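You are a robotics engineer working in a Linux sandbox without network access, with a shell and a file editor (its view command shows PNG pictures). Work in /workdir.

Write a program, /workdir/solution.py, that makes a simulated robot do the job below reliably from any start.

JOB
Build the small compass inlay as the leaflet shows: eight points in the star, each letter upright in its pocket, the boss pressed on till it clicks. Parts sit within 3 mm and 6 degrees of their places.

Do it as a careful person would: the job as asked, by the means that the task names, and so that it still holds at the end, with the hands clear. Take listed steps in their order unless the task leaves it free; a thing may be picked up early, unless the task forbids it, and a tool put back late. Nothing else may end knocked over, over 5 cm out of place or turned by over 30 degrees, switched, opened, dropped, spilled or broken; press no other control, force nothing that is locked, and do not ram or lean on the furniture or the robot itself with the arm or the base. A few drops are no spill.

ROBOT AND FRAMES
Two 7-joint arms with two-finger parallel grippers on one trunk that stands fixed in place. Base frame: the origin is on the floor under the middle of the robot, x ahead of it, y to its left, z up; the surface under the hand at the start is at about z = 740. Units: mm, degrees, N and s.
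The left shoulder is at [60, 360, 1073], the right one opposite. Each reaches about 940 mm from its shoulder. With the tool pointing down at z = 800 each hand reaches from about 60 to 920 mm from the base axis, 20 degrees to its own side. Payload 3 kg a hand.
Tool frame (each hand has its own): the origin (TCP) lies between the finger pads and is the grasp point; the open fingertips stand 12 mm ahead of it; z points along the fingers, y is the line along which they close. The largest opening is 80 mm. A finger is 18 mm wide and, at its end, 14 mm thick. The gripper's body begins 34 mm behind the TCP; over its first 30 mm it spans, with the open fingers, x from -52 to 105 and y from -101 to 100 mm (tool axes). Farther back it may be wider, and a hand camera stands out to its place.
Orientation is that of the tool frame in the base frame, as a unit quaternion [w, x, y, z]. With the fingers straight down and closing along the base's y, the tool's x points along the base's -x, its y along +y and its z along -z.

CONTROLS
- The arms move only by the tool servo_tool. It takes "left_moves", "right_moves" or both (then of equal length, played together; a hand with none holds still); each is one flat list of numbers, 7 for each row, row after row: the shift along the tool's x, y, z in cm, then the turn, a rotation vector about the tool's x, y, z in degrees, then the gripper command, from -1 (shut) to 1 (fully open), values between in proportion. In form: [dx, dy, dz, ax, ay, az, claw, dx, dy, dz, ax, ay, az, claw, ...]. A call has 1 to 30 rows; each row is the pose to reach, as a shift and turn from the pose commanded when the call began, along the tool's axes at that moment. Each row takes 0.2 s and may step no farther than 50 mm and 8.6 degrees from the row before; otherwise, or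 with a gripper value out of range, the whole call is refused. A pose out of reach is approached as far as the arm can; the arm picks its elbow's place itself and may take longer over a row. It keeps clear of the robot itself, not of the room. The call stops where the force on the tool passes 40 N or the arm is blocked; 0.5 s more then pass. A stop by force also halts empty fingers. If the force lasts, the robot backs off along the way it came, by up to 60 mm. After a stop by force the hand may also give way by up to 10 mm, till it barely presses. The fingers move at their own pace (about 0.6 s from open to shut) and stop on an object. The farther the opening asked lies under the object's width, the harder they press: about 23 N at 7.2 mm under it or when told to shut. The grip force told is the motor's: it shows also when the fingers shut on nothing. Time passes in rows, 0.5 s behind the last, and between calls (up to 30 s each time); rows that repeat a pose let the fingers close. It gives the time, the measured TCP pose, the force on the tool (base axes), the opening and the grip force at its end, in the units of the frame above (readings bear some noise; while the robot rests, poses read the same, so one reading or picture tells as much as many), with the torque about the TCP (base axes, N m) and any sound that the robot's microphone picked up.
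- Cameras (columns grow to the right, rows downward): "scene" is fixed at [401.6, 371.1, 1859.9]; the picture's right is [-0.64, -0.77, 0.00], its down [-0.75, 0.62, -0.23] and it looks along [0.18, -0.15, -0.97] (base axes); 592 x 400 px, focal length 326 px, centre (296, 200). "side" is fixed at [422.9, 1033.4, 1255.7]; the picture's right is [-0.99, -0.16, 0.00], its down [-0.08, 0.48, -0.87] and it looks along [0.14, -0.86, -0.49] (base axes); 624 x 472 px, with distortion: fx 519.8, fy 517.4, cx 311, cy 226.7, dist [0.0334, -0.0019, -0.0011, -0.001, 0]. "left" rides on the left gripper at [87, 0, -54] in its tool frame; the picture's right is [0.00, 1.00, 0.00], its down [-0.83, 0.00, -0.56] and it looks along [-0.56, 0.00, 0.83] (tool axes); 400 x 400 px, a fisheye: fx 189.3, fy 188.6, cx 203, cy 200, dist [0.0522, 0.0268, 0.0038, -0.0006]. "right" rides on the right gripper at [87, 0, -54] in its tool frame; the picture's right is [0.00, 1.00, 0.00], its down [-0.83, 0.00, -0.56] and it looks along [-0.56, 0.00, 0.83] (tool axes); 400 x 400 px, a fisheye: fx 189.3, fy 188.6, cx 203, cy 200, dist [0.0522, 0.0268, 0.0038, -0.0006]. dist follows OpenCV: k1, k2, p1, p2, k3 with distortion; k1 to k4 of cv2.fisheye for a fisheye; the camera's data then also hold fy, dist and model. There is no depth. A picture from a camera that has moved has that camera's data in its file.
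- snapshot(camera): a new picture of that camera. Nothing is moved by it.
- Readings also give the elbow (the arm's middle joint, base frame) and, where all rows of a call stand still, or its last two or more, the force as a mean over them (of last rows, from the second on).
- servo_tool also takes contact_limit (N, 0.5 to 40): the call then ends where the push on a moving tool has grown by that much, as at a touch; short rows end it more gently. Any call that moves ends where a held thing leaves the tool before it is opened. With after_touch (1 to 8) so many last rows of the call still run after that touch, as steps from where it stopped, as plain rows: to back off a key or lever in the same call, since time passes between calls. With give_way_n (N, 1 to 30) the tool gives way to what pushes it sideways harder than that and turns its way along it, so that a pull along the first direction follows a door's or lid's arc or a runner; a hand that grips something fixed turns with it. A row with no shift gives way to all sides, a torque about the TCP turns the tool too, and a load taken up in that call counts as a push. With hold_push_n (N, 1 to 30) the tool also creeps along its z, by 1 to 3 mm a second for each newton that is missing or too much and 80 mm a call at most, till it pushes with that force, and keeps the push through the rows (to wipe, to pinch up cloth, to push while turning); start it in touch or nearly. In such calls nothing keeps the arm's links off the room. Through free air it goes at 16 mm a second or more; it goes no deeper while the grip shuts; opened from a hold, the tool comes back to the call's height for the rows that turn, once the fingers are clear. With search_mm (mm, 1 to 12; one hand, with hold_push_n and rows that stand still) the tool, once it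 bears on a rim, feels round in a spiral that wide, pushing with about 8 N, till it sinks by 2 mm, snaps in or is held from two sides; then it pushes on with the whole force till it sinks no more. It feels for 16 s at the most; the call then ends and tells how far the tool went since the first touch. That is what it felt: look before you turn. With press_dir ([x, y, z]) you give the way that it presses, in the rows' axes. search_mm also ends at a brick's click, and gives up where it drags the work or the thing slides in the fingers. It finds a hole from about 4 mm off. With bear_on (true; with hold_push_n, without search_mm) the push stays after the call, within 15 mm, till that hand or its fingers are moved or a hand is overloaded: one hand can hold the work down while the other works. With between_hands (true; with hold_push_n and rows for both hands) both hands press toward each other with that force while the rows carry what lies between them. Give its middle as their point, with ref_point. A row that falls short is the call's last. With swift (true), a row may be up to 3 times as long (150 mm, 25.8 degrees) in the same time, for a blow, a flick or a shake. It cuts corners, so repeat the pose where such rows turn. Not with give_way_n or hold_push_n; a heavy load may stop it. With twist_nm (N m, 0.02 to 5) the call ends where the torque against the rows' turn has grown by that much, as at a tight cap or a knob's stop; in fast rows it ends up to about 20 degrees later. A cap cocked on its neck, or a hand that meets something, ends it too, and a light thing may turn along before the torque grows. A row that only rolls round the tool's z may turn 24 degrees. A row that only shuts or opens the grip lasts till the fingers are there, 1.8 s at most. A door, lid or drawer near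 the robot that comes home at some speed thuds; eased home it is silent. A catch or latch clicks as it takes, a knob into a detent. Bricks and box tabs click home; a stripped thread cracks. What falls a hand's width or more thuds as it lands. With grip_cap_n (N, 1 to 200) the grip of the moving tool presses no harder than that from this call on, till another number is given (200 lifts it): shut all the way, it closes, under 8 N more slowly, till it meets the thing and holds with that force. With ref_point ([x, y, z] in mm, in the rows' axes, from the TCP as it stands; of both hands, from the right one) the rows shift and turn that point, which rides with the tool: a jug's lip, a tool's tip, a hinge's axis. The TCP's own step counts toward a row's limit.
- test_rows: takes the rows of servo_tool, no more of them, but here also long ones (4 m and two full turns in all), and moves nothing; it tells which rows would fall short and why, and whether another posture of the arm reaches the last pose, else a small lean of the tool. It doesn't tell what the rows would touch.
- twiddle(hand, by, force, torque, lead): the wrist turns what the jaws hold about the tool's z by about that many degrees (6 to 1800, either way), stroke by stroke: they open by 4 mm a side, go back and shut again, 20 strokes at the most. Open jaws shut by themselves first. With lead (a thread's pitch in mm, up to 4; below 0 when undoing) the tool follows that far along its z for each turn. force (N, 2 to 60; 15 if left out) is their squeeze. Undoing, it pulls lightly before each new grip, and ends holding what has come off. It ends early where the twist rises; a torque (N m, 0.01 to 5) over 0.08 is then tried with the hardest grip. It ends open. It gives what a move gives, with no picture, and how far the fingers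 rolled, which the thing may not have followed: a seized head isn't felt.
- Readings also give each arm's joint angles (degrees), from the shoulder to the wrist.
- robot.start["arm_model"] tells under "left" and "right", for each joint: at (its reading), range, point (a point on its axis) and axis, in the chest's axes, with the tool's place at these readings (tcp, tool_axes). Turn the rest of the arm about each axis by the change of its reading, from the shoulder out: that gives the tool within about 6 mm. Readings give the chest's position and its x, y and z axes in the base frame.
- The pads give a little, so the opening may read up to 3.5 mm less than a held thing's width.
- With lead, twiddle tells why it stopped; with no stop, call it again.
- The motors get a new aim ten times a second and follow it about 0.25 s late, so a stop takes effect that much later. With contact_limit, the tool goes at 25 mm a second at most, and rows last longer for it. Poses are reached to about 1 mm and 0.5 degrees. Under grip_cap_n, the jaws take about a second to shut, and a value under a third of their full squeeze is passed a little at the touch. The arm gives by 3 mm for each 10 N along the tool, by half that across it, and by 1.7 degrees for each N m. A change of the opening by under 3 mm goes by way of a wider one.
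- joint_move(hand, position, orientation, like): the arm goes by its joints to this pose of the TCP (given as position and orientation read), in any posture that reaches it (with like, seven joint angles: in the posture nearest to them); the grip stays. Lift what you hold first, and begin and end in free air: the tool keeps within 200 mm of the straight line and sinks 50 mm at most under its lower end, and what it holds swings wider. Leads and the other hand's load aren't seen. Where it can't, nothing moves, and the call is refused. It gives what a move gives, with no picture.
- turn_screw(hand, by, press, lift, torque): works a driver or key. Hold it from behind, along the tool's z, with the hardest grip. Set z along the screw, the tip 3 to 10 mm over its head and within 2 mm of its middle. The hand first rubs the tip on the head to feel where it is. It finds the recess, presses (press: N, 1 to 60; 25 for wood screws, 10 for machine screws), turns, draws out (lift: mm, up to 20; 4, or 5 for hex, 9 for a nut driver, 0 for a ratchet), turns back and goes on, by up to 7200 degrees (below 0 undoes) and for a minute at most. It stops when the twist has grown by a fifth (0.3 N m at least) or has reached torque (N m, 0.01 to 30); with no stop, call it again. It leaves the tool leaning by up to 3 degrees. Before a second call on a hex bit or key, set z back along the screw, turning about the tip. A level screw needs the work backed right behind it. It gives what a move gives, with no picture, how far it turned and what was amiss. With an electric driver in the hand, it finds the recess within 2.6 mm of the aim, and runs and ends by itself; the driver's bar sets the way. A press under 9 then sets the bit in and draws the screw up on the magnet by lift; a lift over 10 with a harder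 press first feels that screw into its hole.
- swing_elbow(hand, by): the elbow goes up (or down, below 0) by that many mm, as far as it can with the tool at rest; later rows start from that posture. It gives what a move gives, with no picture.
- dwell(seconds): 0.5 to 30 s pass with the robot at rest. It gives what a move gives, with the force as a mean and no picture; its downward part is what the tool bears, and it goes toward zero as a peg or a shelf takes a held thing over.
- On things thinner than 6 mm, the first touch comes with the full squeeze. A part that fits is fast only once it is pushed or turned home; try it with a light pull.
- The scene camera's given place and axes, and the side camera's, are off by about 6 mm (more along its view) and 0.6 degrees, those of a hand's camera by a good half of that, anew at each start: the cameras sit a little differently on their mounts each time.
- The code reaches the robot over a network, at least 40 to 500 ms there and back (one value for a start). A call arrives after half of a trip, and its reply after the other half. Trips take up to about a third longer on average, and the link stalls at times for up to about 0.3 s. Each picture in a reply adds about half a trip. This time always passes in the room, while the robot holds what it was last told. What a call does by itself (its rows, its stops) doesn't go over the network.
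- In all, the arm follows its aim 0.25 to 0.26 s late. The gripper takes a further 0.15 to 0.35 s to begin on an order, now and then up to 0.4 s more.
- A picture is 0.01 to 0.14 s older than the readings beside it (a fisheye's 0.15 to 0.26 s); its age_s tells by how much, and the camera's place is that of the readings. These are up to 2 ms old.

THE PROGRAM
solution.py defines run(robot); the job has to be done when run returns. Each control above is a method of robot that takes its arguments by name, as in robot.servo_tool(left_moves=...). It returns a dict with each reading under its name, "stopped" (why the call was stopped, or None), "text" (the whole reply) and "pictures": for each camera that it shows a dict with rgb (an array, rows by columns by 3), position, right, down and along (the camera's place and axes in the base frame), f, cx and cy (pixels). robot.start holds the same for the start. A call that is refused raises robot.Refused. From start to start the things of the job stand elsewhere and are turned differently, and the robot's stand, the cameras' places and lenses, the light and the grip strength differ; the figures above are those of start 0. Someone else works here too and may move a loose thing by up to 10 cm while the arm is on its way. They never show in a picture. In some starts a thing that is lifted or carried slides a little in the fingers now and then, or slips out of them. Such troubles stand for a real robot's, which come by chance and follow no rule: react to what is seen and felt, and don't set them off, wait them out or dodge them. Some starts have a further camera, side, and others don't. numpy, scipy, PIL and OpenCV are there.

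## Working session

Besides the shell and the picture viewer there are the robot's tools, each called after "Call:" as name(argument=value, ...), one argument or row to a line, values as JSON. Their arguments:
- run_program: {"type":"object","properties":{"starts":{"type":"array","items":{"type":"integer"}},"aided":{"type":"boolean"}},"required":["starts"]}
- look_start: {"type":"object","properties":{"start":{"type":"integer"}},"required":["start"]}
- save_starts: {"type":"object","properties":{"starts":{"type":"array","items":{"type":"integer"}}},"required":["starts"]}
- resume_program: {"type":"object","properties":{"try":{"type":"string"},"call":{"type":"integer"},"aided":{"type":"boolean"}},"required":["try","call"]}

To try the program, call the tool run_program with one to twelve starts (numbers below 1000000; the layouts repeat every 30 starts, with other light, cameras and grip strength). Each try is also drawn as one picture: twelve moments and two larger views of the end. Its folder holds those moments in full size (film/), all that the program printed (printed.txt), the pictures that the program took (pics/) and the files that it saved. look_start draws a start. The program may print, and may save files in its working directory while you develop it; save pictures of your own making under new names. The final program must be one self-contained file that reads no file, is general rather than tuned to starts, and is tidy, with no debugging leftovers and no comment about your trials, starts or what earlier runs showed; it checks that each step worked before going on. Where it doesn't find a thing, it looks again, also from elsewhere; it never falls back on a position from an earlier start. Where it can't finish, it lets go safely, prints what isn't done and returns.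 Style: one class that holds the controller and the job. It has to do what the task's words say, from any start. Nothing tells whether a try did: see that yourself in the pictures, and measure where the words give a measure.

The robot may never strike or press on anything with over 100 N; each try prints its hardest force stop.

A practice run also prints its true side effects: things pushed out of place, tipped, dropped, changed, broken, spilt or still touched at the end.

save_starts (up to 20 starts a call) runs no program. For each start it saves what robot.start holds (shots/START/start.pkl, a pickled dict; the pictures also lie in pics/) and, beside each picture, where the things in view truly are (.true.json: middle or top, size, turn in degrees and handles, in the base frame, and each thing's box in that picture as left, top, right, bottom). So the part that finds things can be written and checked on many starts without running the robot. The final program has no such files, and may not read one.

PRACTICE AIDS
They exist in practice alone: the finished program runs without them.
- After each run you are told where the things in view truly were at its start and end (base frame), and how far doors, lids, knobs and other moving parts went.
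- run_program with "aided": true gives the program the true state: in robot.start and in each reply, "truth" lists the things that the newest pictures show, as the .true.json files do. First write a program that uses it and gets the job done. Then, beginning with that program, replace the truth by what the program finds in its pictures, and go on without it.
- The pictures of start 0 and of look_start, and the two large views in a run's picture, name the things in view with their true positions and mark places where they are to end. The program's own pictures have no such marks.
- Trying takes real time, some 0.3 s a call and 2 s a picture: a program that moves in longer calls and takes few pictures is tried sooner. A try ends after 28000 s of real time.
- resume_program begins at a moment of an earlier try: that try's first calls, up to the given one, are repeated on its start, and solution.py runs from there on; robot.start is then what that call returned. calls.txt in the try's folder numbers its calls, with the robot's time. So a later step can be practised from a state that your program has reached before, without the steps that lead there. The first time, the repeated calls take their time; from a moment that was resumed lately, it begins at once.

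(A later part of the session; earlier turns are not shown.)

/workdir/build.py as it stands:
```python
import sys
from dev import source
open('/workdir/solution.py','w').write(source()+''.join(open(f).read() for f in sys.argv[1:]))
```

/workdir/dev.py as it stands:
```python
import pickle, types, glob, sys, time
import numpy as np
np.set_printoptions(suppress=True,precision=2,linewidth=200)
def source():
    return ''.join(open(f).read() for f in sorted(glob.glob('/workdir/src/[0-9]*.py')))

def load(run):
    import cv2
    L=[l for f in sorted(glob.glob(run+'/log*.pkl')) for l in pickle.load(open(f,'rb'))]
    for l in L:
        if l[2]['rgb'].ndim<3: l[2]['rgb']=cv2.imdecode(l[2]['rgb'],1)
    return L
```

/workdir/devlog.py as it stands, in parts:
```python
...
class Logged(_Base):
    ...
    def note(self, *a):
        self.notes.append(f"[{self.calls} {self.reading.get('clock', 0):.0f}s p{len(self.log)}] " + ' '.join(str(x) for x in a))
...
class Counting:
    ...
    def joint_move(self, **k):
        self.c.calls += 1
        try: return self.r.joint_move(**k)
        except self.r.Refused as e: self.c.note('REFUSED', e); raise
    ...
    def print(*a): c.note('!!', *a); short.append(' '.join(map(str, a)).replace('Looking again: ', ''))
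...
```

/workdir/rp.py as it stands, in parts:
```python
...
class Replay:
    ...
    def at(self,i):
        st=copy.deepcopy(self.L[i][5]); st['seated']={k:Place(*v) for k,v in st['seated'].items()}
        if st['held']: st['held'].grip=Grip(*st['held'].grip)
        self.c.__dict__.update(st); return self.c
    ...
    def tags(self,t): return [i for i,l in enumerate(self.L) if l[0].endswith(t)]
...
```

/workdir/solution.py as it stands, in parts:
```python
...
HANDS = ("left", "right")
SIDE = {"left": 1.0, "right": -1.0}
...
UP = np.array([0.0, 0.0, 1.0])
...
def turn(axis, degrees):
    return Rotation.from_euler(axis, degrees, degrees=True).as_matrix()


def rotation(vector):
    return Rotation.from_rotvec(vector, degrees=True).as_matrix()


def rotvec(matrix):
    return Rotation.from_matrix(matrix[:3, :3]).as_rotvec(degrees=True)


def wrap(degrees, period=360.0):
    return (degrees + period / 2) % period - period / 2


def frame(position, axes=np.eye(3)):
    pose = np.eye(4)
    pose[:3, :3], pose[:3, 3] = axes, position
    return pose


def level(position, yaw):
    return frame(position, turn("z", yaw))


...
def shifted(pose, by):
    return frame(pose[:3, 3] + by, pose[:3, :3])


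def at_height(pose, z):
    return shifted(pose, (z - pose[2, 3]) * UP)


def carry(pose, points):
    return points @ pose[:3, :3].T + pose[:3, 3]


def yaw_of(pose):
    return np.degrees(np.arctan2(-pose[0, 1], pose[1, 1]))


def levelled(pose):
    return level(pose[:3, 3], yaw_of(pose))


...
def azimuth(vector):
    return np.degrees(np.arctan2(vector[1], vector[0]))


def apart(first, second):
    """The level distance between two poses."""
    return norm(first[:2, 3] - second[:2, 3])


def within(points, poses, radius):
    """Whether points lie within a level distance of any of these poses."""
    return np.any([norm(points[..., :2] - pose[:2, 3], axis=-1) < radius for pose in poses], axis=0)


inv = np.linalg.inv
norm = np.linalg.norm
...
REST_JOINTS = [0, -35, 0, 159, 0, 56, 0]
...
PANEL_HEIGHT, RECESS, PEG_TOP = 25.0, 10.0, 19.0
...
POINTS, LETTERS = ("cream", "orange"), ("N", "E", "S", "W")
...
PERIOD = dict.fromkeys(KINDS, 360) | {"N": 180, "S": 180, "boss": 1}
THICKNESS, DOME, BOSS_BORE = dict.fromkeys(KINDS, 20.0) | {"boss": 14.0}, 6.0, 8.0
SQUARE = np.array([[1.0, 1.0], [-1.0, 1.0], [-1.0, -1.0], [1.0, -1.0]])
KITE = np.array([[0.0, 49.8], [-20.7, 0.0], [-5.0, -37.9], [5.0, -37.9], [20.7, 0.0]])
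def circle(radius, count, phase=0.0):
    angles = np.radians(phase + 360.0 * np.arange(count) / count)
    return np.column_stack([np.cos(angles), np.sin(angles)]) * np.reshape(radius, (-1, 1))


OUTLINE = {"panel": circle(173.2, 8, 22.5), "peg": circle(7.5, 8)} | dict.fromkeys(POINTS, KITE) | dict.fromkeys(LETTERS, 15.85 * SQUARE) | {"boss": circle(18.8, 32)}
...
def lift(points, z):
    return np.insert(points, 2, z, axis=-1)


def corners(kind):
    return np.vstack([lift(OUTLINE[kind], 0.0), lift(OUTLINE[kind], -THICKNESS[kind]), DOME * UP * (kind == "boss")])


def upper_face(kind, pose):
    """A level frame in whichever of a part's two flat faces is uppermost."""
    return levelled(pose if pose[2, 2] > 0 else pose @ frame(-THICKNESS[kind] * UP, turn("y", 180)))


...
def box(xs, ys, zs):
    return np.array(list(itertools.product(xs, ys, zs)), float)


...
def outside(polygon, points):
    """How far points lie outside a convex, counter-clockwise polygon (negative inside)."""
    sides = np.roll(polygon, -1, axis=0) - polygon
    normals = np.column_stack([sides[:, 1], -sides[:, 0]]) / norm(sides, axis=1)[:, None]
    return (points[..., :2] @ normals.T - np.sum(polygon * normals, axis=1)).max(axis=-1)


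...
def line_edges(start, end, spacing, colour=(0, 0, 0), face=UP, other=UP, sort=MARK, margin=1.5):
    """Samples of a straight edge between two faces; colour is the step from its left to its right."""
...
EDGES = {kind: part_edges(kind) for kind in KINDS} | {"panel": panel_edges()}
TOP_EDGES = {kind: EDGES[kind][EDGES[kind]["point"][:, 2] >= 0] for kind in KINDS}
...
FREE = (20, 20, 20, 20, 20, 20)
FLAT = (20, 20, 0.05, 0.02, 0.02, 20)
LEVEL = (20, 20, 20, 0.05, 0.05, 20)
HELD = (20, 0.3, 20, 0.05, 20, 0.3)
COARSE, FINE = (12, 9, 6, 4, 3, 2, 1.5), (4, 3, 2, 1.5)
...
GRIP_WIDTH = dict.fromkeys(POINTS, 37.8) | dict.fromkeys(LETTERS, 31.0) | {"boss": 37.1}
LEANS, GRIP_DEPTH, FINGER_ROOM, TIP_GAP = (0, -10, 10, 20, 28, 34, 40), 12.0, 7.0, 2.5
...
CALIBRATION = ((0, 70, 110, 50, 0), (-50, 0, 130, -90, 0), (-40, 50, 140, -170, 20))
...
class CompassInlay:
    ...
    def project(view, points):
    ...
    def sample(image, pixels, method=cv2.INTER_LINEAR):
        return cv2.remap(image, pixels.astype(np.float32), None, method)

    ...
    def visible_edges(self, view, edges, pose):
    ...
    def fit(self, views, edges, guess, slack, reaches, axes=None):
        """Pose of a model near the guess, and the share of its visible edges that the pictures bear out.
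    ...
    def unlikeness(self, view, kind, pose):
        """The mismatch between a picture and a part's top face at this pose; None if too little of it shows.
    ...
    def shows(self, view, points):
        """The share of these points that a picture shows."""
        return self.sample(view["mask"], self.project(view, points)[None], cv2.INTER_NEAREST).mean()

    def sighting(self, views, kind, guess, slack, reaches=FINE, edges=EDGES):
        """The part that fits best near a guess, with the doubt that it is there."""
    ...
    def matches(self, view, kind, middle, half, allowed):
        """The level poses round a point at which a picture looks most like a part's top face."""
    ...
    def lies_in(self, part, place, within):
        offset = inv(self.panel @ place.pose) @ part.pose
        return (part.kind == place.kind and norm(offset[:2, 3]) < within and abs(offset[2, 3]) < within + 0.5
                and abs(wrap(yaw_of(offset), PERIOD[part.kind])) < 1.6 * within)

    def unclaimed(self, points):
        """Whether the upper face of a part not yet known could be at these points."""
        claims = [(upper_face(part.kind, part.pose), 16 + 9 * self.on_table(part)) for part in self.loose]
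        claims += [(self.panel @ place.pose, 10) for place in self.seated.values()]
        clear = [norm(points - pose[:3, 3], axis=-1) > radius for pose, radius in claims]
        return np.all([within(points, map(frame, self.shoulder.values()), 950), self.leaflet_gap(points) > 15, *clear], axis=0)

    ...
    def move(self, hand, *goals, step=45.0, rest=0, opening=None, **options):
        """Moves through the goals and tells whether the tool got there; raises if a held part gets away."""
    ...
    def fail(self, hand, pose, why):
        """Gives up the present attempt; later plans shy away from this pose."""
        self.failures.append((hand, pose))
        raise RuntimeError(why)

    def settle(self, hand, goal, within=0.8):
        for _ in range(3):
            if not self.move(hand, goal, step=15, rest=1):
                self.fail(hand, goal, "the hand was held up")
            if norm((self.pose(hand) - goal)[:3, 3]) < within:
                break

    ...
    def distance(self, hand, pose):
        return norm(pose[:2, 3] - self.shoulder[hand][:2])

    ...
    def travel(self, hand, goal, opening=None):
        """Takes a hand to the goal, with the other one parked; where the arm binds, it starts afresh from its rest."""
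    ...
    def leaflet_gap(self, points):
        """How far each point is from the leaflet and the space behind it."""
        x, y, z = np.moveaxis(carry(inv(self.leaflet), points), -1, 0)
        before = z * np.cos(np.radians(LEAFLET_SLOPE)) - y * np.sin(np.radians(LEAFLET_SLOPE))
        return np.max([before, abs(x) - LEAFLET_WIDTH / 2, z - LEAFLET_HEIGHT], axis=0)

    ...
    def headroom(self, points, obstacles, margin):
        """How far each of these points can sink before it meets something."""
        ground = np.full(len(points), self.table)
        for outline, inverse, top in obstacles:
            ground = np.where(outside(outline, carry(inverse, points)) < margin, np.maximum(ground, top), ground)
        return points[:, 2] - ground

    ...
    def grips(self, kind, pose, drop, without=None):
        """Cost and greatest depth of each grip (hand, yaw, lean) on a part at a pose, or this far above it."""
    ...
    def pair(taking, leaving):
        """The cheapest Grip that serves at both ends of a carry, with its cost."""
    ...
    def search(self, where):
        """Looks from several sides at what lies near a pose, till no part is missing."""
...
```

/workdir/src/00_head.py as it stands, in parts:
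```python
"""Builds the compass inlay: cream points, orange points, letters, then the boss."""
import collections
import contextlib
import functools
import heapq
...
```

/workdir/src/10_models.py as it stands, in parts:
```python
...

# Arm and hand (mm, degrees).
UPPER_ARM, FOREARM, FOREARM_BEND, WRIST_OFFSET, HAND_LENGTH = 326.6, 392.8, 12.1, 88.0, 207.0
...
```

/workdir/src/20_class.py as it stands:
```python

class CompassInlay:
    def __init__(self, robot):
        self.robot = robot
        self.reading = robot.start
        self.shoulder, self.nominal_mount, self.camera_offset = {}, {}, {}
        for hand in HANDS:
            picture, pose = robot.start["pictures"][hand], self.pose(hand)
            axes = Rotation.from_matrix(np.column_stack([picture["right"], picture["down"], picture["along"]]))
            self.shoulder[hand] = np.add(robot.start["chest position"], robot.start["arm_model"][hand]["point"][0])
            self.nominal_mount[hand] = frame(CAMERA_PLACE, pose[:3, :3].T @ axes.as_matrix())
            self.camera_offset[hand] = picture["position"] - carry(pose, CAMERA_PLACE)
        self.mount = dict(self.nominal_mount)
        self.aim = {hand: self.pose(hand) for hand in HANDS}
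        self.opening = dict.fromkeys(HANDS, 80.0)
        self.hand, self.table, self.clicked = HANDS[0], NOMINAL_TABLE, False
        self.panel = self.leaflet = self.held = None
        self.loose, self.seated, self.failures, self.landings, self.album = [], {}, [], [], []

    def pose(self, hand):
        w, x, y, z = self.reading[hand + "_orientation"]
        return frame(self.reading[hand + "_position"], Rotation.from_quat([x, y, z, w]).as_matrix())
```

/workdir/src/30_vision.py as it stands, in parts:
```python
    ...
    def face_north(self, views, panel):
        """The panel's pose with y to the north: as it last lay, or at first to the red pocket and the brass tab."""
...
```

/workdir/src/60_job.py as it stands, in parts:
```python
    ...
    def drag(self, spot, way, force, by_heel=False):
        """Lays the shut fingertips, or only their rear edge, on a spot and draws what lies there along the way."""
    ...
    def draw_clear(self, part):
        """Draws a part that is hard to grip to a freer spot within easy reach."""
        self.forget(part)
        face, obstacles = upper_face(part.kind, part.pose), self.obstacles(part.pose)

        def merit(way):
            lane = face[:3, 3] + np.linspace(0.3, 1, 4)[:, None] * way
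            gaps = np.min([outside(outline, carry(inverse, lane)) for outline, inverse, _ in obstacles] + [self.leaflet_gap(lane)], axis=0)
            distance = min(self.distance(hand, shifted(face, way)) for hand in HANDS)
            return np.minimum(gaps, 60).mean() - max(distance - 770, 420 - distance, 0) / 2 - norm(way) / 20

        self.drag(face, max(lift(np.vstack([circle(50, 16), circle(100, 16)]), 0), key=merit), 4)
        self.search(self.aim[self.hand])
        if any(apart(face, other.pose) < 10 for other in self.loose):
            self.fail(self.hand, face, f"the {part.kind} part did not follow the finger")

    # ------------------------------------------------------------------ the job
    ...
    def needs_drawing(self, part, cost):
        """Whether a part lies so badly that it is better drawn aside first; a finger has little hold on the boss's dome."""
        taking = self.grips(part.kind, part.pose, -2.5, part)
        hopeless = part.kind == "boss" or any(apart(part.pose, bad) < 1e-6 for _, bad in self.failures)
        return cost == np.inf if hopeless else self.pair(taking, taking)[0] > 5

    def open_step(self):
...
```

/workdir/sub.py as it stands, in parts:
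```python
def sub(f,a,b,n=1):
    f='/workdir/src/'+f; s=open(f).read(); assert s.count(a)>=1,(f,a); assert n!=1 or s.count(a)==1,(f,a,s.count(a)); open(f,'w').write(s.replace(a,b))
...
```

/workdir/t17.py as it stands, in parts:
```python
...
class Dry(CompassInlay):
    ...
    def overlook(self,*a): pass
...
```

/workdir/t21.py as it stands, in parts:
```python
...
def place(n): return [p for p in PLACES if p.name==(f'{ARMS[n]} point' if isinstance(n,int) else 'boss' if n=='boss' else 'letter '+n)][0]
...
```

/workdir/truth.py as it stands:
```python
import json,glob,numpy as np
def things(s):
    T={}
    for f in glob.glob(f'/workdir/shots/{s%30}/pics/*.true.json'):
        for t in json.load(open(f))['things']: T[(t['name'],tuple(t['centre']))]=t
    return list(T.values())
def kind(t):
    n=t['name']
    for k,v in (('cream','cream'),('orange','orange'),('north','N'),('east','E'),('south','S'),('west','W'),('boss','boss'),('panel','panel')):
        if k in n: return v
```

```bash
cd /workdir && grep -n '.\{121,\}' src/[0-9]*.py | sed 's/^src\///; s/_[a-z]*\.py//'
```

```text
10:32:OUTLINE = {"panel": circle(173.2, 8, 22.5), "peg": circle(7.5, 8)} | dict.fromkeys(POINTS, KITE) | dict.fromkeys(LETTERS, 15.85 * SQUARE) | {"boss": circle(18.8, 32)}
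10:79:PANEL_SOLIDS = (np.vstack([lift(OUTLINE["panel"], z) for z in (0, -PANEL_HEIGHT)]), box((-17, 17), (160, 189), (-PANEL_HEIGHT, -10)))
10:122:    edges["point"] = start + edges["along"] * (margin + (np.arange(count)[:, None] + 0.5) / count * (length - 2 * margin))
10:151:        edges += [line_edges(*seam, 1.5, second - ground), line_edges(*seam - THICKNESS[kind] * UP, 1.5, ground - second, -UP)]
10:204:GRIP_YAWS = dict.fromkeys(POINTS, (67.5, 112.5, 247.5, 292.5)) | dict.fromkeys(LETTERS, (0, 90, 180, 270)) | {"boss": range(0, 360, 20)}
10:210:ENTRY = {"cream": (-3.0, 10.0, 0.5), "orange": (2.0, 20.0, 6.5), "boss": (0.0, 9.0, -2.0)} | dict.fromkeys(LETTERS, (0.0, 10.0, 6.5))
30:89:        profile = sum(self.sample(view["light"], across + shift * along[:, None], cv2.INTER_CUBIC) for shift in (-1, 0, 1)) / 3
30:91:        step = np.where(edges["colour"].any(axis=1)[:, None], np.einsum("nkc,nc->nk", slope, edges["colour"]), norm(slope, axis=2))
30:127:                change = -np.linalg.solve((slopes.T * weight) @ slopes + stiffness, (slopes.T * weight) @ miss + stiffness @ stray)
30:163:                    score += np.median((colours[:, 0] - colours[:, channel]) / (colours[:, 0] + colours[:, channel] + 0.1))
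30:188:            return np.concatenate([np.sum((self.project(dict(view, pose=view["tool"] @ mount), carry(pose, points)) - pixels)
35:13:        """For each spot of a plan view, how unlike it is to a part's top face at this yaw, and how much of that shows."""
35:75:        found = [self.sighting([view], kind, pose, FLAT) for pose in self.matches(view, kind, [*view["tool"][:2, 3], top], 300, allowed)]
35:99:        return np.all([within(points, map(frame, self.shoulder.values()), 950), self.leaflet_gap(points) > 15, *clear], axis=0)
35:109:            near = [self.unlikeness(view, part.kind, part.pose) for view in views if apart(view["pose"], part.pose) < 200]
35:127:        return np.clip(np.maximum(new - cv2.dilate(old, kernel), cv2.erode(old, kernel) - new).max(axis=2) / 0.025 - 2, -1, 1)
35:138:        return (free * np.where(table, np.minimum(warmth, view.get("change", 1)), view.get("change", 0))).astype(np.float32)
35:173:        allowed = self.unclaimed(points) & (self.leaflet_gap(points) > 25) & within(points, [self.panel] + self.landings, SCATTER)
35:179:            count, labels = cv2.connectedComponents(cv2.morphologyEx(odd.astype(np.uint8), cv2.MORPH_OPEN, np.ones((5, 5))))
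40:5:        """At a tool pose: how far the wrist is from the shoulder, the last joint is wound and the wrist is bent down."""
40:12:            forearm, _, upper_side = (turn("z", np.degrees(np.arctan2(wrist[1], wrist[0]))) @ turn("y", min(-slope, 78))).T
40:29:        return [frame(start[:3, 3] + t * shift, turn("z", yaws[0] + t * (yaws[1] - yaws[0])) @ rotation(t * lean) @ first)
40:87:        self.move(hand, shifted(self.aim[hand], way), step=step, rest=3, hold_push_n=force, press_dir=down.tolist(), **options)
40:120:        """Goes to the goal above all parts, drawing back where the straight way would overreach or graze the leaflet."""
40:132:        stops = [pose for before, pose in itertools.pairwise([self.aim[hand], *way(backs), goal]) if not np.allclose(before, pose)]
40:143:            self.reading = self.robot.joint_move(hand=hand, position=rest[:3, 3].tolist(), orientation=[0, 0, 1, 0], like=REST_JOINTS)
40:158:        return self.hand if self.held else min(HANDS, key=lambda hand: self.distance(hand, pose) - 100 * (hand == self.hand))
45:23:        near = [(OUTLINE[kind], pose, carry(pose, corners(kind))[:, 2].max()) for kind, pose in things if apart(pose, spot) < 190]
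45:24:        near += [(OUTLINE["panel"], self.panel, self.panel[2, 3]), (OUTLINE["peg"], self.panel, self.panel[2, 3] + PEG_TOP)]
45:39:        failed = sum(other == hand and apart(pose, bad) < 45 and norm(rotvec(inv(bad) @ pose)) < 15 for other, bad in self.failures)
45:70:        turns = [place._replace(pose=place.pose @ level([0, 0, 0], yaw)) for yaw in range(0, 360, max(PERIOD[place.kind], 90))]
45:104:            second = min((self.pair(again, leaving)[0] for place, leaving in seats if place.kind == part.kind), default=0)
50:35:            views += [self.overlook(hand, shifted(middle, (x, y * SIDE[hand], 0)), *stance) for x, y, *stance in CALIBRATION]
50:48:        found = support > 0.6 and abs(pose - guess)[2, 3] < 3 and len(self.visible_edges(bare, EDGES["panel"], pose)) > 60
50:68:        self.travel(before["hand"], self.panel @ inv(levelled(at_height(before["panel"], self.panel[2, 3]))) @ before["tool"], 80)
50:104:            part = self.sighting(views, place.kind, shifted(self.panel @ place.pose, rise * UP), slack, COARSE[2:], TOP_EDGES)
50:105:            if part.doubt < 0.9 and slack == LEVEL and self.lies_in(part, place, 4) and abs(part.pose[2, 3] - (self.panel @ place.pose)[2, 3]) < 2.5:
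60:9:        self.travel(hand, shifted(upper_face(kind, part.pose) @ relative @ frame(-20 * UP), 30 * UP), GRIP_WIDTH[kind] + 2 * FINGER_ROOM)
60:39:            guesses = [view["tool"] @ frame([0, 0, sink], turn("y", tilt)) @ self.held.pose for sink in (0, 4) for tilt in (0, -8, 8)]
60:40:            pose, support = max((self.fit([view], edges, guess, HELD, COARSE[2:], self.held.pose[:3, :3]) for guess in guesses),
60:135:        hand, yaw, lean = min(ways, key=lambda key: ways[key][0] + self.distance(key[0], spot) / 1000 + by_heel * key[1] % 180 / 90)
60:154:        way = max((back, -back), key=lambda way: round(self.headroom(ridge + np.outer((25, 45), way), obstacles, 14.0).min()))
60:164:            gaps = np.min([outside(outline, carry(inverse, lane)) for outline, inverse, _ in obstacles] + [self.leaflet_gap(lane)], axis=0)
60:183:                if part and self.lies_in(part, place, SNUG if attempt < 2 else TOLERANCE) and (place.kind != "boss" or self.clicked):
60:197:        if norm(offset[:2, 3]) > (TOLERANCE if place.kind == "boss" else 8) or abs(wrap(yaw_of(offset), PERIOD[part.kind])) > 6:
60:217:        """Picks up the handiest of these parts and returns its place; or else shifts one to where it is easier to take."""
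60:232:        upright = {key: way for key, way in self.grips(part.kind, part.pose, -2.5, part).items() if key[2] == 0 and way[1] >= depth}
60:266:        """Whether a part lies so badly that it is better drawn aside first; a finger has little hold on the boss's dome."""
```

```bash
cd /workdir && cat > tidy.py <<'E'
import glob
def line(f, start, new, count=1):
    f = glob.glob(f'/workdir/src/{f}_*.py')[0]; L = open(f).read().split('\n')
    hits = [i for i, l in enumerate(L) if l.strip().startswith(start)]
    assert len(hits) == 1, (f, start, len(hits))
    i = hits[0]; ind = L[i][:len(L[i]) - len(L[i].lstrip())]
    L[i:i + count] = [ind + l if l else l for l in new.split('\n')]; open(f, 'w').write('\n'.join(L))
line('10', 'OUTLINE = {', '''OUTLINE = ({"panel": circle(173.2, 8, 22.5), "peg": circle(7.5, 8), "boss": circle(18.8, 32)}
           | dict.fromkeys(POINTS, KITE) | dict.fromkeys(LETTERS, 15.85 * SQUARE))''')
line('10', 'PANEL_SOLIDS =', '''PANEL_SOLIDS = (np.vstack([lift(OUTLINE["panel"], z) for z in (0, -PANEL_HEIGHT)]),
                box((-17, 17), (160, 189), (-PANEL_HEIGHT, -10)))''')
line('10', 'edges["point"] = start', '''shares = (np.arange(count)[:, None] + 0.5) / count
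edges["point"] = start + edges["along"] * (margin + shares * (length - 2 * margin))''')
line('10', 'edges += [line_edges(*seam', '''edges += [line_edges(*seam, 1.5, second - ground),
          line_edges(*seam - THICKNESS[kind] * UP, 1.5, ground - second, -UP)]''')
line('10', 'GRIP_YAWS =', '''GRIP_YAWS = (dict.fromkeys(POINTS, (67.5, 112.5, 247.5, 292.5)) | dict.fromkeys(LETTERS, (0, 90, 180, 270))
             | {"boss": range(0, 360, 20)})''')
line('10', 'ENTRY =', '''ENTRY = ({"cream": (-3.0, 10.0, 0.5), "orange": (2.0, 20.0, 6.5), "boss": (0.0, 9.0, -2.0)}
         | dict.fromkeys(LETTERS, (0.0, 10.0, 6.5)))''')
line('10', 'TOLERANCE, SNUG', '''# How far off its place a part may be, and is left alone; how far a fallen one may roll; how many vain tries end the job.
TOLERANCE, SNUG, SCATTER, PATIENCE = 3.0, 2.3, 230.0, 20''')
line('10', '# Views of the panel for cal', '''# Views of the panel for calibration (x, y, height, yaw, lean), rounds of views of a spot (height, yaw),
# and rounds of views of the whole table (height, yaw, xs, ys).''')
line('30', 'profile = sum(', '''profile = sum(self.sample(view["light"], across + shift * along[:, None], cv2.INTER_CUBIC)
              for shift in (-1, 0, 1)) / 3''')
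line('30', 'step = np.where(edges', '''step = np.where(edges["colour"].any(axis=1)[:, None],
                np.einsum("nkc,nc->nk", slope, edges["colour"]), norm(slope, axis=2))''')
line('30', 'change = -np.linalg.solve', '''weighted = slopes.T * weight
change = -np.linalg.solve(weighted @ slopes + stiffness, weighted @ miss + stiffness @ stray)''')
line('30', 'score += np.median', '''red, other = colours[:, 0], colours[:, channel]
score += np.median((red - other) / (red + other + 0.1))''')
line('30', 'return np.concatenate([np.sum((self.project(dict', '''return np.concatenate([
    np.sum((self.project(dict(view, pose=view["tool"] @ mount), carry(pose, points)) - pixels) * normal, 1)
    for view, points, pixels, normal in found])''', 2)
line('35', '"""For each spot of a plan', '"""For each spot of a plan view, how unlike a part\'s top face at this yaw it is, and how much of it shows."""')
line('35', 'found = [self.sighting([view]', '''guesses = self.matches(view, kind, [*view["tool"][:2, 3], top], 300, allowed)
found = [self.sighting([view], kind, guess, FLAT) for guess in guesses]''')
line('35', 'return np.all([within(', '''in_reach = within(points, map(frame, self.shoulder.values()), 950)
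return np.all([in_reach, self.leaflet_gap(points) > 15, *clear], axis=0)''')
line('35', 'near = [self.unlikeness', '''near = [self.unlikeness(view, part.kind, part.pose)
        for view in views if apart(view["pose"], part.pose) < 200]''')
line('35', 'return np.clip(np.maximum(new', '''difference = np.maximum(new - cv2.dilate(old, kernel), cv2.erode(old, kernel) - new).max(axis=2)
return np.clip(difference / 0.025 - 2, -1, 1)''')
line('35', 'return (free * np.where', '''odd = np.where(table, np.minimum(warmth, view.get("change", 1)), view.get("change", 0))
return (free * odd).astype(np.float32)''')
line('35', 'allowed = self.unclaimed(points) &', '''allowed = self.unclaimed(points) & (self.leaflet_gap(points) > 25)
allowed &= within(points, [self.panel] + self.landings, SCATTER)''')
line('35', 'count, labels =', '''odd = cv2.morphologyEx(odd.astype(np.uint8), cv2.MORPH_OPEN, np.ones((5, 5)))
count, labels = cv2.connectedComponents(odd)''')
line('35', 'def lies_in', '''def lies_in(self, part, place, limit):
    offset = inv(self.panel @ place.pose) @ part.pose
    return (part.kind == place.kind and norm(offset[:2, 3]) < limit and abs(offset[2, 3]) < limit + 0.5
            and abs(wrap(yaw_of(offset), PERIOD[part.kind])) < 1.6 * limit)''', 4)
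line('35', 'def spot_leaflet', '''# ------------------------------------------------------------------ the leaflet

def spot_leaflet(self, views):''')
line('40', '"""At a tool pose', '"""At a tool pose: the span from shoulder to wrist, the last joint\'s roll and the wrist\'s bend."""')
line('40', 'forearm, _, upper_side', 'forearm, _, upper_side = (turn("z", azimuth(wrist)) @ turn("y", min(-slope, 78))).T')
line('40', 'return [frame(start[:3, 3] + t', '''spin = yaws[1] - yaws[0]
return [frame(start[:3, 3] + t * shift, turn("z", yaws[0] + t * spin) @ rotation(t * lean) @ first)''')
line('40', 'self.move(hand, shifted(self.aim[hand], way)', '''self.move(hand, shifted(self.aim[hand], way), step=step, rest=3,
          hold_push_n=force, press_dir=down.tolist(), **options)''')
line('40', '"""Goes to the goal above', '"""Goes to the goal above all parts, drawing back where the arm would overreach or graze the leaflet."""')
line('40', 'stops = [pose for before', '''legs = itertools.pairwise([self.aim[hand], *way(backs), goal])
stops = [pose for before, pose in legs if not np.allclose(before, pose)]''')
line('40', 'self.reading = self.robot.joint_move', '''self.reading = self.robot.joint_move(hand=hand, position=rest[:3, 3].tolist(), orientation=[0, 0, 1, 0],
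                                     like=REST_JOINTS)''')
line('40', 'return self.hand if self.held', '''nearest = min(HANDS, key=lambda hand: self.distance(hand, pose) - 100 * (hand == self.hand))
return self.hand if self.held else nearest''')
line('40', 'def settle', 'def settle(self, hand, goal):')
line('40', 'if norm((self.pose(hand) - goal)[:3, 3]) < within', 'if norm((self.pose(hand) - goal)[:3, 3]) < 0.8:')
line('40', 'x, y = pose[:2, 3] - self.shoulder', 'return azimuth(pose[:3, 3] - self.shoulder[hand])', 2)
line('45', 'near = [(OUTLINE[kind]', '''near = [(kind, pose, carry(pose, corners(kind))[:, 2].max())
        for kind, pose in things if apart(pose, spot) < 190]
near += [("panel", self.panel, self.panel[2, 3]), ("peg", self.panel, self.panel[2, 3] + PEG_TOP)]
return [(OUTLINE[kind], inv(levelled(pose)), top) for kind, pose, top in near]''', 3)
line('45', 'failed = sum(', '''failed = sum(other == hand and apart(pose, bad) < 45 and norm(rotvec(inv(bad) @ pose)) < 15
             for other, bad in self.failures)''')
line('45', 'turns = [place._replace', '''turns = [place._replace(pose=place.pose @ level([0, 0, 0], yaw))
         for yaw in range(0, 360, max(PERIOD[place.kind], 90))]''')
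line('45', 'second = min((self.pair', '''costs = [self.pair(again, leaving)[0] for place, leaving in seats if place.kind == part.kind]
second = min(costs, default=0)''')
line('50', 'views += [self.overlook(hand, shifted(middle', '''views += [self.overlook(hand, shifted(middle, (x, y * SIDE[hand], 0)), *stance)
          for x, y, *stance in CALIBRATION]''')
line('50', 'found = support > 0.6', '''shown = self.visible_edges(bare, EDGES["panel"], pose)
found = support > 0.6 and abs(pose - guess)[2, 3] < 3 and len(shown) > 60''')
line('50', 'self.travel(before["hand"]', '''stance = inv(levelled(at_height(before["panel"], self.panel[2, 3]))) @ before["tool"]
self.travel(before["hand"], self.panel @ stance, 80)''')
line('50', 'found = []', '''seat, found = self.panel @ place.pose, []
for rise, slack in itertools.product((0, 5, 10), (LEVEL, FREE)):
    part = self.sighting(views, place.kind, shifted(seat, rise * UP), slack, COARSE[2:], TOP_EDGES)
    flush = slack == LEVEL and abs(part.pose - seat)[2, 3] < 2.5
    if part.doubt < 0.9 and flush and self.lies_in(part, place, 4):''', 4)
line('60', 'self.travel(hand, shifted(upper_face', '''hover = shifted(upper_face(kind, part.pose) @ relative @ frame(-20 * UP), 30 * UP)
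self.travel(hand, hover, GRIP_WIDTH[kind] + 2 * FINGER_ROOM)''')
line('60', 'guesses = [view["tool"] @ frame', '''guesses = [view["tool"] @ frame([0, 0, sink], turn("y", tilt)) @ self.held.pose
           for sink in (0, 4) for tilt in (0, -8, 8)]
fits = [self.fit([view], edges, guess, HELD, COARSE[2:], self.held.pose[:3, :3]) for guess in guesses]
pose, support = max(fits, key=lambda fit: fit[1])''', 3)
line('60', 'hand, yaw, lean = min(ways', '''hand, yaw, lean = min(ways, key=lambda key: ways[key][0] + self.distance(key[0], spot) / 1000
                      + (by_heel and key[1] in (90, 270)))''')
line('60', 'way = max((back', '''room = [round(self.headroom(ridge + np.outer((25, 45), way), obstacles, 14.0).min()) for way in (back, -back)]
way = back if room[0] >= room[1] else -back''')
line('60', 'gaps = np.min([outside', '''gaps = [outside(outline, carry(inverse, lane)) for outline, inverse, _ in obstacles]
gaps = np.min(gaps + [self.leaflet_gap(lane)], axis=0)''')
line('60', 'if part and self.lies_in', '''right = part and self.lies_in(part, place, SNUG if attempt < 2 else TOLERANCE)
if right and (place.kind != "boss" or self.clicked):''')
line('60', 'if norm(offset[:2, 3]) > (TOL', '''limit = TOLERANCE if place.kind == "boss" else 8
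if norm(offset[:2, 3]) > limit or abs(wrap(yaw_of(offset), PERIOD[part.kind])) > 6:''')
line('60', '"""Picks up the handiest', '"""Picks up the handiest of these parts and returns its place, or shifts one to where it is easier to take."""')
line('60', 'upright = {key', '''ways = self.grips(part.kind, part.pose, -2.5, part)
upright = {key: way for key, way in ways.items() if key[2] == 0 and way[1] >= depth}''')
line('60', '"""Whether a part lies so badly', '"""Whether a part lies so badly that it is better drawn aside first; the boss\'s dome gives little hold."""')
E
python tidy.py && python build.py && awk 'length>120{print FILENAME": "FNR": "$0}' solution.py; diff <(cd src_bak3; cat 50*.py) <(cat src/50*.py) | tail -22; python t17.py 3 16 24 2>&1 | cut -c1-220
```

```text
solution.py: 314: # How far off its place a part may be, and is left alone; how far a fallen one may roll; how many vain tries end the job.
>                       for x, y, *stance in CALIBRATION]
48c49,50
<         found = support > 0.6 and abs(pose - guess)[2, 3] < 3 and len(self.visible_edges(bare, EDGES["panel"], pose)) > 60
---
>         shown = self.visible_edges(bare, EDGES["panel"], pose)
>         found = support > 0.6 and abs(pose - guess)[2, 3] < 3 and len(shown) > 60
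68c70,71
<         self.travel(before["hand"], self.panel @ inv(levelled(at_height(before["panel"], self.panel[2, 3]))) @ before["tool"], 80)
---
>         stance = inv(levelled(at_height(before["panel"], self.panel[2, 3]))) @ before["tool"]
>         self.travel(before["hand"], self.panel @ stance, 80)
102c105
<         found = []
---
>         seat, found = self.panel @ place.pose, []
104,105c107,109
<             part = self.sighting(views, place.kind, shifted(self.panel @ place.pose, rise * UP), slack, COARSE[2:], TOP_EDGES)
<             if part.doubt < 0.9 and slack == LEVEL and self.lies_in(part, place, 4) and abs(part.pose[2, 3] - (self.panel @ place.pose)[2, 3]) < 2.5:
---
>             part = self.sighting(views, place.kind, shifted(seat, rise * UP), slack, COARSE[2:], TOP_EDGES)
>             flush = slack == LEVEL and abs(part.pose - seat)[2, 3] < 2.5
>             if part.doubt < 0.9 and flush and self.lies_in(part, place, 4):
3 15 13 DRAG cream ('left', 180, 34) 4.1, RELAY o L0 d12 0.0/0.0, S L-10 d12 0.0/0.0, RELAY N L20 d12 0.7/0.0, N L-10 d12 0.0/1.1, b L34 d12 2.0/0.0
16 9 13 c L-10 d10 0.0/0.0, RELAY c L0 d12 0.0/0.0, DRAG orange ('right', 160, 28) 1.4, RELAY o L0 d12 0.0/0.0, W L10 d12 0.0/0.0, E L-10 d12 0.0/0.0, RELAY N L0 d12 0.0/0.0, N L28 d12 0.0/0.0, b L-10 d12 0.0/0.0
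24 4 13 c L-10 d10 1.9/0.0, c L28 d10 2.7/0.0, N L-10 d12 0.0/0.0, W L-10 d8 0.0/0.9
```

```bash
cd /workdir && python - <<'E'
from sub import *
sub('10_models.py','# How far off its place a part may be, and is left alone; how far a fallen one may roll; how many vain tries end the job.','# The offset that the job allows and the one that is left alone, how far a part may roll, and the limit on vain moves.')
sub('60_job.py','''        self.drag(face, max(lift(np.vstack([circle(50, 16), circle(100, 16)]), 0), key=merit), 4)
        self.search(self.aim[self.hand])
        if any(apart(face, other.pose) < 10 for other in self.loose):
            self.fail(self.hand, face, f"the {part.kind} part did not follow the finger")
''','''        self.drawn.append(face)
        self.drag(face, max(lift(np.vstack([circle(50, 16), circle(100, 16)]), 0), key=merit), 4)
        self.search(self.aim[self.hand])
''')
sub('60_job.py','''        hopeless = part.kind == "boss" or any(apart(part.pose, bad) < 1e-6 for _, bad in self.failures)
        return cost == np.inf if hopeless else self.pair(taking, taking)[0] > 5
''','''        stubborn = part.kind == "boss" or within(part.pose[:3, 3], self.drawn, 10)
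        return cost == np.inf if stubborn else self.pair(taking, taking)[0] > 5
''')
sub('20_class.py','''        self.loose, self.seated, self.failures, self.landings, self.album = [], {}, [], [], []
''','''        self.loose = []     # parts known to lie about
        self.seated = {}    # places that are filled, by name
        self.failures = []  # hands and tool poses at which an attempt has failed
        self.landings = []  # where parts were set down or got away
        self.drawn = []     # where parts lay that a finger has drawn aside
        self.album = []     # the last pictures of the panel with no part missing
''')
sub('20_class.py','''class CompassInlay:
''','''class CompassInlay:
    """Finds the kit with the cameras, and picks, inserts and checks each part in the leaflet's order."""

''')
sub('00_head.py','''"""Builds the compass inlay: cream points, orange points, letters, then the boss."""''','''"""Builds the compass inlay: cream points, orange points, letters, then the boss.

Lengths are in mm, angles in degrees and forces in N; a pose is a 4 x 4 matrix in the base frame.
"""''')
sub('10_models.py','# Arm and hand (mm, degrees).','# Arm, hand and camera.')
E
cat > ex12.py <<'E'

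_insert2 = Logged.insert
def _ins(self, place):
    if (n := len(self.seated)) in SHOVES:
        x, y, a = SHOVES.pop(n); self.panel = shifted(self.panel, (x, y, 0)) @ level([0, 0, 0], a); self.note('!! SHOVED', n)
    _insert2(self, place)
SHOVES = {1: (-60, 70, 10), 3: (-10, -70, -15), 6: (-20, 12, 3), 8: (-90, 0, 0), 10: (-30, -60, 20)}
Logged.insert = _ins
E
python build.py; cat -s solution.py | diff - solution.py; grep -n -B2 -A1 "# -----" solution.py | grep -c . ; python - <<'E'
import re
s=open('/workdir/solution.py').read()
print([s[m.start():m.end()+40] for m in re.finditer(r'\n\n\n    ',s)], max(map(len,s.split('\n'))))
E
python build.py devlog.py ex12.py
```

```text
23a24
> 
26a28
> 
29a32
> 
32a36
> 
35a40
> 
40a46
> 
43a50
> 
47a55
> 
50a59
> 
53a63
> 
56a67
> 
59a71
> 
62a75
> 
65a79
> 
68a83
> 
71a87
> 
75a92
> 
79a97
> 
82a101
> 
106a126
> 
110a131
> 
131a153
> 
134a157
> 
137a161
> 
141a166
> 
149a175
> 
152a179
> 
155a183
> 
160a189
> 
166a196
> 
174a205
> 
180a212
> 
183a216
> 
196a230
> 
201a236
> 
212a248
> 
227a264
> 
236a274
> 
239a278
> 
250a290
> 
285a326
> 
291a333
> 
295a338
> 
523a567
> 
1430a1475
> 
54
['\n\n\n    # --------------------------------------'] 120
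```

Call:
run_program(
  starts=[57],
  aided=true,
)

```text
start 57: the program ran to its end; ended at 874 s after 405 calls; force stops 0; side effects: none; picture: runs/031_start57/film.png
truly, at the start (base frame, mm): routed inlay panel middle [697.0, 35.0, 762.0], turned -90.0 degrees; cream compass point middle [812.0, 239.0, 750.0], turned 86.0 degrees; cream compass point middle [619.0, -186.0, 750.0], turned 84.0 degrees; cream compass point middle [408.0, -142.0, 750.0], turned -12.0 degrees; cream compass point middle [782.0, 441.0, 750.0], turned 65.0 degrees; orange compass point middle [699.0, -453.0, 750.0], turned -163.0 degrees; orange compass point middle [645.0, 324.0, 750.0], turned 69.0 degrees; orange compass point middle [774.0, -250.0, 750.0], turned -19.0 degrees; orange compass point middle [411.0, 216.0, 750.0], turned 71.0 degrees; north letter tile middle [549.0, -391.0, 750.0], turned 121.0 degrees; east letter tile middle [611.0, 441.0, 750.0], turned -85.0 degrees; south letter tile middle [623.0, 238.0, 750.0], turned 157.0 degrees; west letter tile middle [702.0, -303.0, 750.0], turned -143.0 degrees; brass center boss middle [772.0, -346.0, 750.0], turned 123.0 degrees
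truly, at the end (base frame, mm): routed inlay panel middle [696.0, 35.0, 762.0], turned -90.0 degrees; cream compass point middle [682.0, 93.0, 765.0], turned 0.0 degrees; cream compass point middle [681.0, -23.0, 765.0], turned 180.0 degrees; cream compass point middle [623.0, 36.0, 765.0], turned 90.0 degrees; cream compass point middle [740.0, 35.0, 765.0], turned -90.0 degrees; orange compass point middle [640.0, -6.0, 765.0], turned 135.0 degrees; orange compass point middle [641.0, 75.0, 765.0], turned 45.0 degrees; orange compass point middle [723.0, -6.0, 765.0], turned -135.0 degrees; orange compass point middle [723.0, 74.0, 765.0], turned -45.0 degrees; north letter tile middle [812.0, 34.0, 765.0], turned -90.0 degrees; east letter tile middle [680.0, -95.0, 765.0], turned -90.0 degrees; south letter tile middle [552.0, 36.0, 765.0], turned -90.0 degrees; west letter tile middle [683.0, 166.0, 765.0], turned -90.0 degrees; brass center boss middle [682.0, 35.0, 785.0], turned 32.0 degrees; black clamp knob middle [603.0, 585.0, 751.0], turned 90.0 degrees; sample box lid flap middle [603.0, -644.0, 741.0], turned to 0.0 degrees (shut 90.0, open 0.0)
truly, parts that move: sample box lid flap turns from 90 (shut) to 0 (open) degrees: 0 at the start, 0 to 0 on the way, 0 at the end; sample box left lid wing turns from 90 (shut) to 0 (open) degrees: 0 at the start, 0 to 0 on the way, 0 at the end; sample box right lid wing turns from 90 (shut) to 0 (open) degrees: 0 at the start, 0 to 0 on the way, 0 at the end; sample box lid turns from 90 (shut) to 0 (open) degrees: 0 at the start, 0 to 0 on the way, 0 at the end
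The compass is built.
```

```bash
cd /workdir && python - <<'E'
import re
f='/workdir/src/35_find.py'; s=open(f).read(); print(repr(s[:30]), repr(open('/workdir/src/30_vision.py').read()[-30:]))
g='/workdir/src/30_vision.py'; t=open(g).read().rstrip('\n')+'\n'; open(g,'w').write(t)
open(f,'w').write('\n'+s.lstrip('\n'))
E
cat > t45.py <<'E'
from rp import *
import builtins
for run in sorted(glob.glob('runs/027*')+glob.glob('runs/028_start65')+glob.glob('runs/01[4-6]*')):
    try: R=Replay(run[5:])
    except Exception as e: continue
    if len(R.L)<12: continue
    out=[]
    for h in HANDS:
        ii=[i for i in R.tags('calibrate') if R.L[i][1]==h]; c=R.at(12); c.album=[]; views=[R.view(i) for i in ii]
        def spy(it,key=None,**k):
            if key and key.__name__=='evidence': out.append(np.round([key(p) for p in it],2))
            return builtins.max(it,key=key,**k)
        globals()['max']=None; import rp; rp.max=lambda *a,**k: spy(*a,**k) if 'key' in k else builtins.max(*a,**k)
        c.face_north(views,c.panel)
    print(run[-2:],*out)
E
python t45.py; python build.py
```

```text
'\n    # -----------------------' 'rcentile(abs(best.fun), 80))\n\n'
77 [1.02 0.13 0.07 0.07] [1.09 0.14 0.08 0.08]
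78 [0.99 0.17 0.08 0.1 ] [1.05 0.18 0.08 0.1 ]
80 [1.11 0.14 0.08 0.1 ] [1.13 0.11 0.07 0.08]
83 [1.07 0.19 0.09 0.1 ] [1.14 0.15 0.09 0.1 ]
87 [1.04 0.17 0.09 0.09] [1.14 0.16 0.09 0.09]
88 [1.08 0.13 0.1  0.11] [1.07 0.27 0.08 0.1 ]
89 [1.03 0.17 0.09 0.1 ] [1.04 0.12 0.08 0.08]
65 [1.06 0.18 0.08 0.11] [1.15 0.13 0.09 0.09]
```

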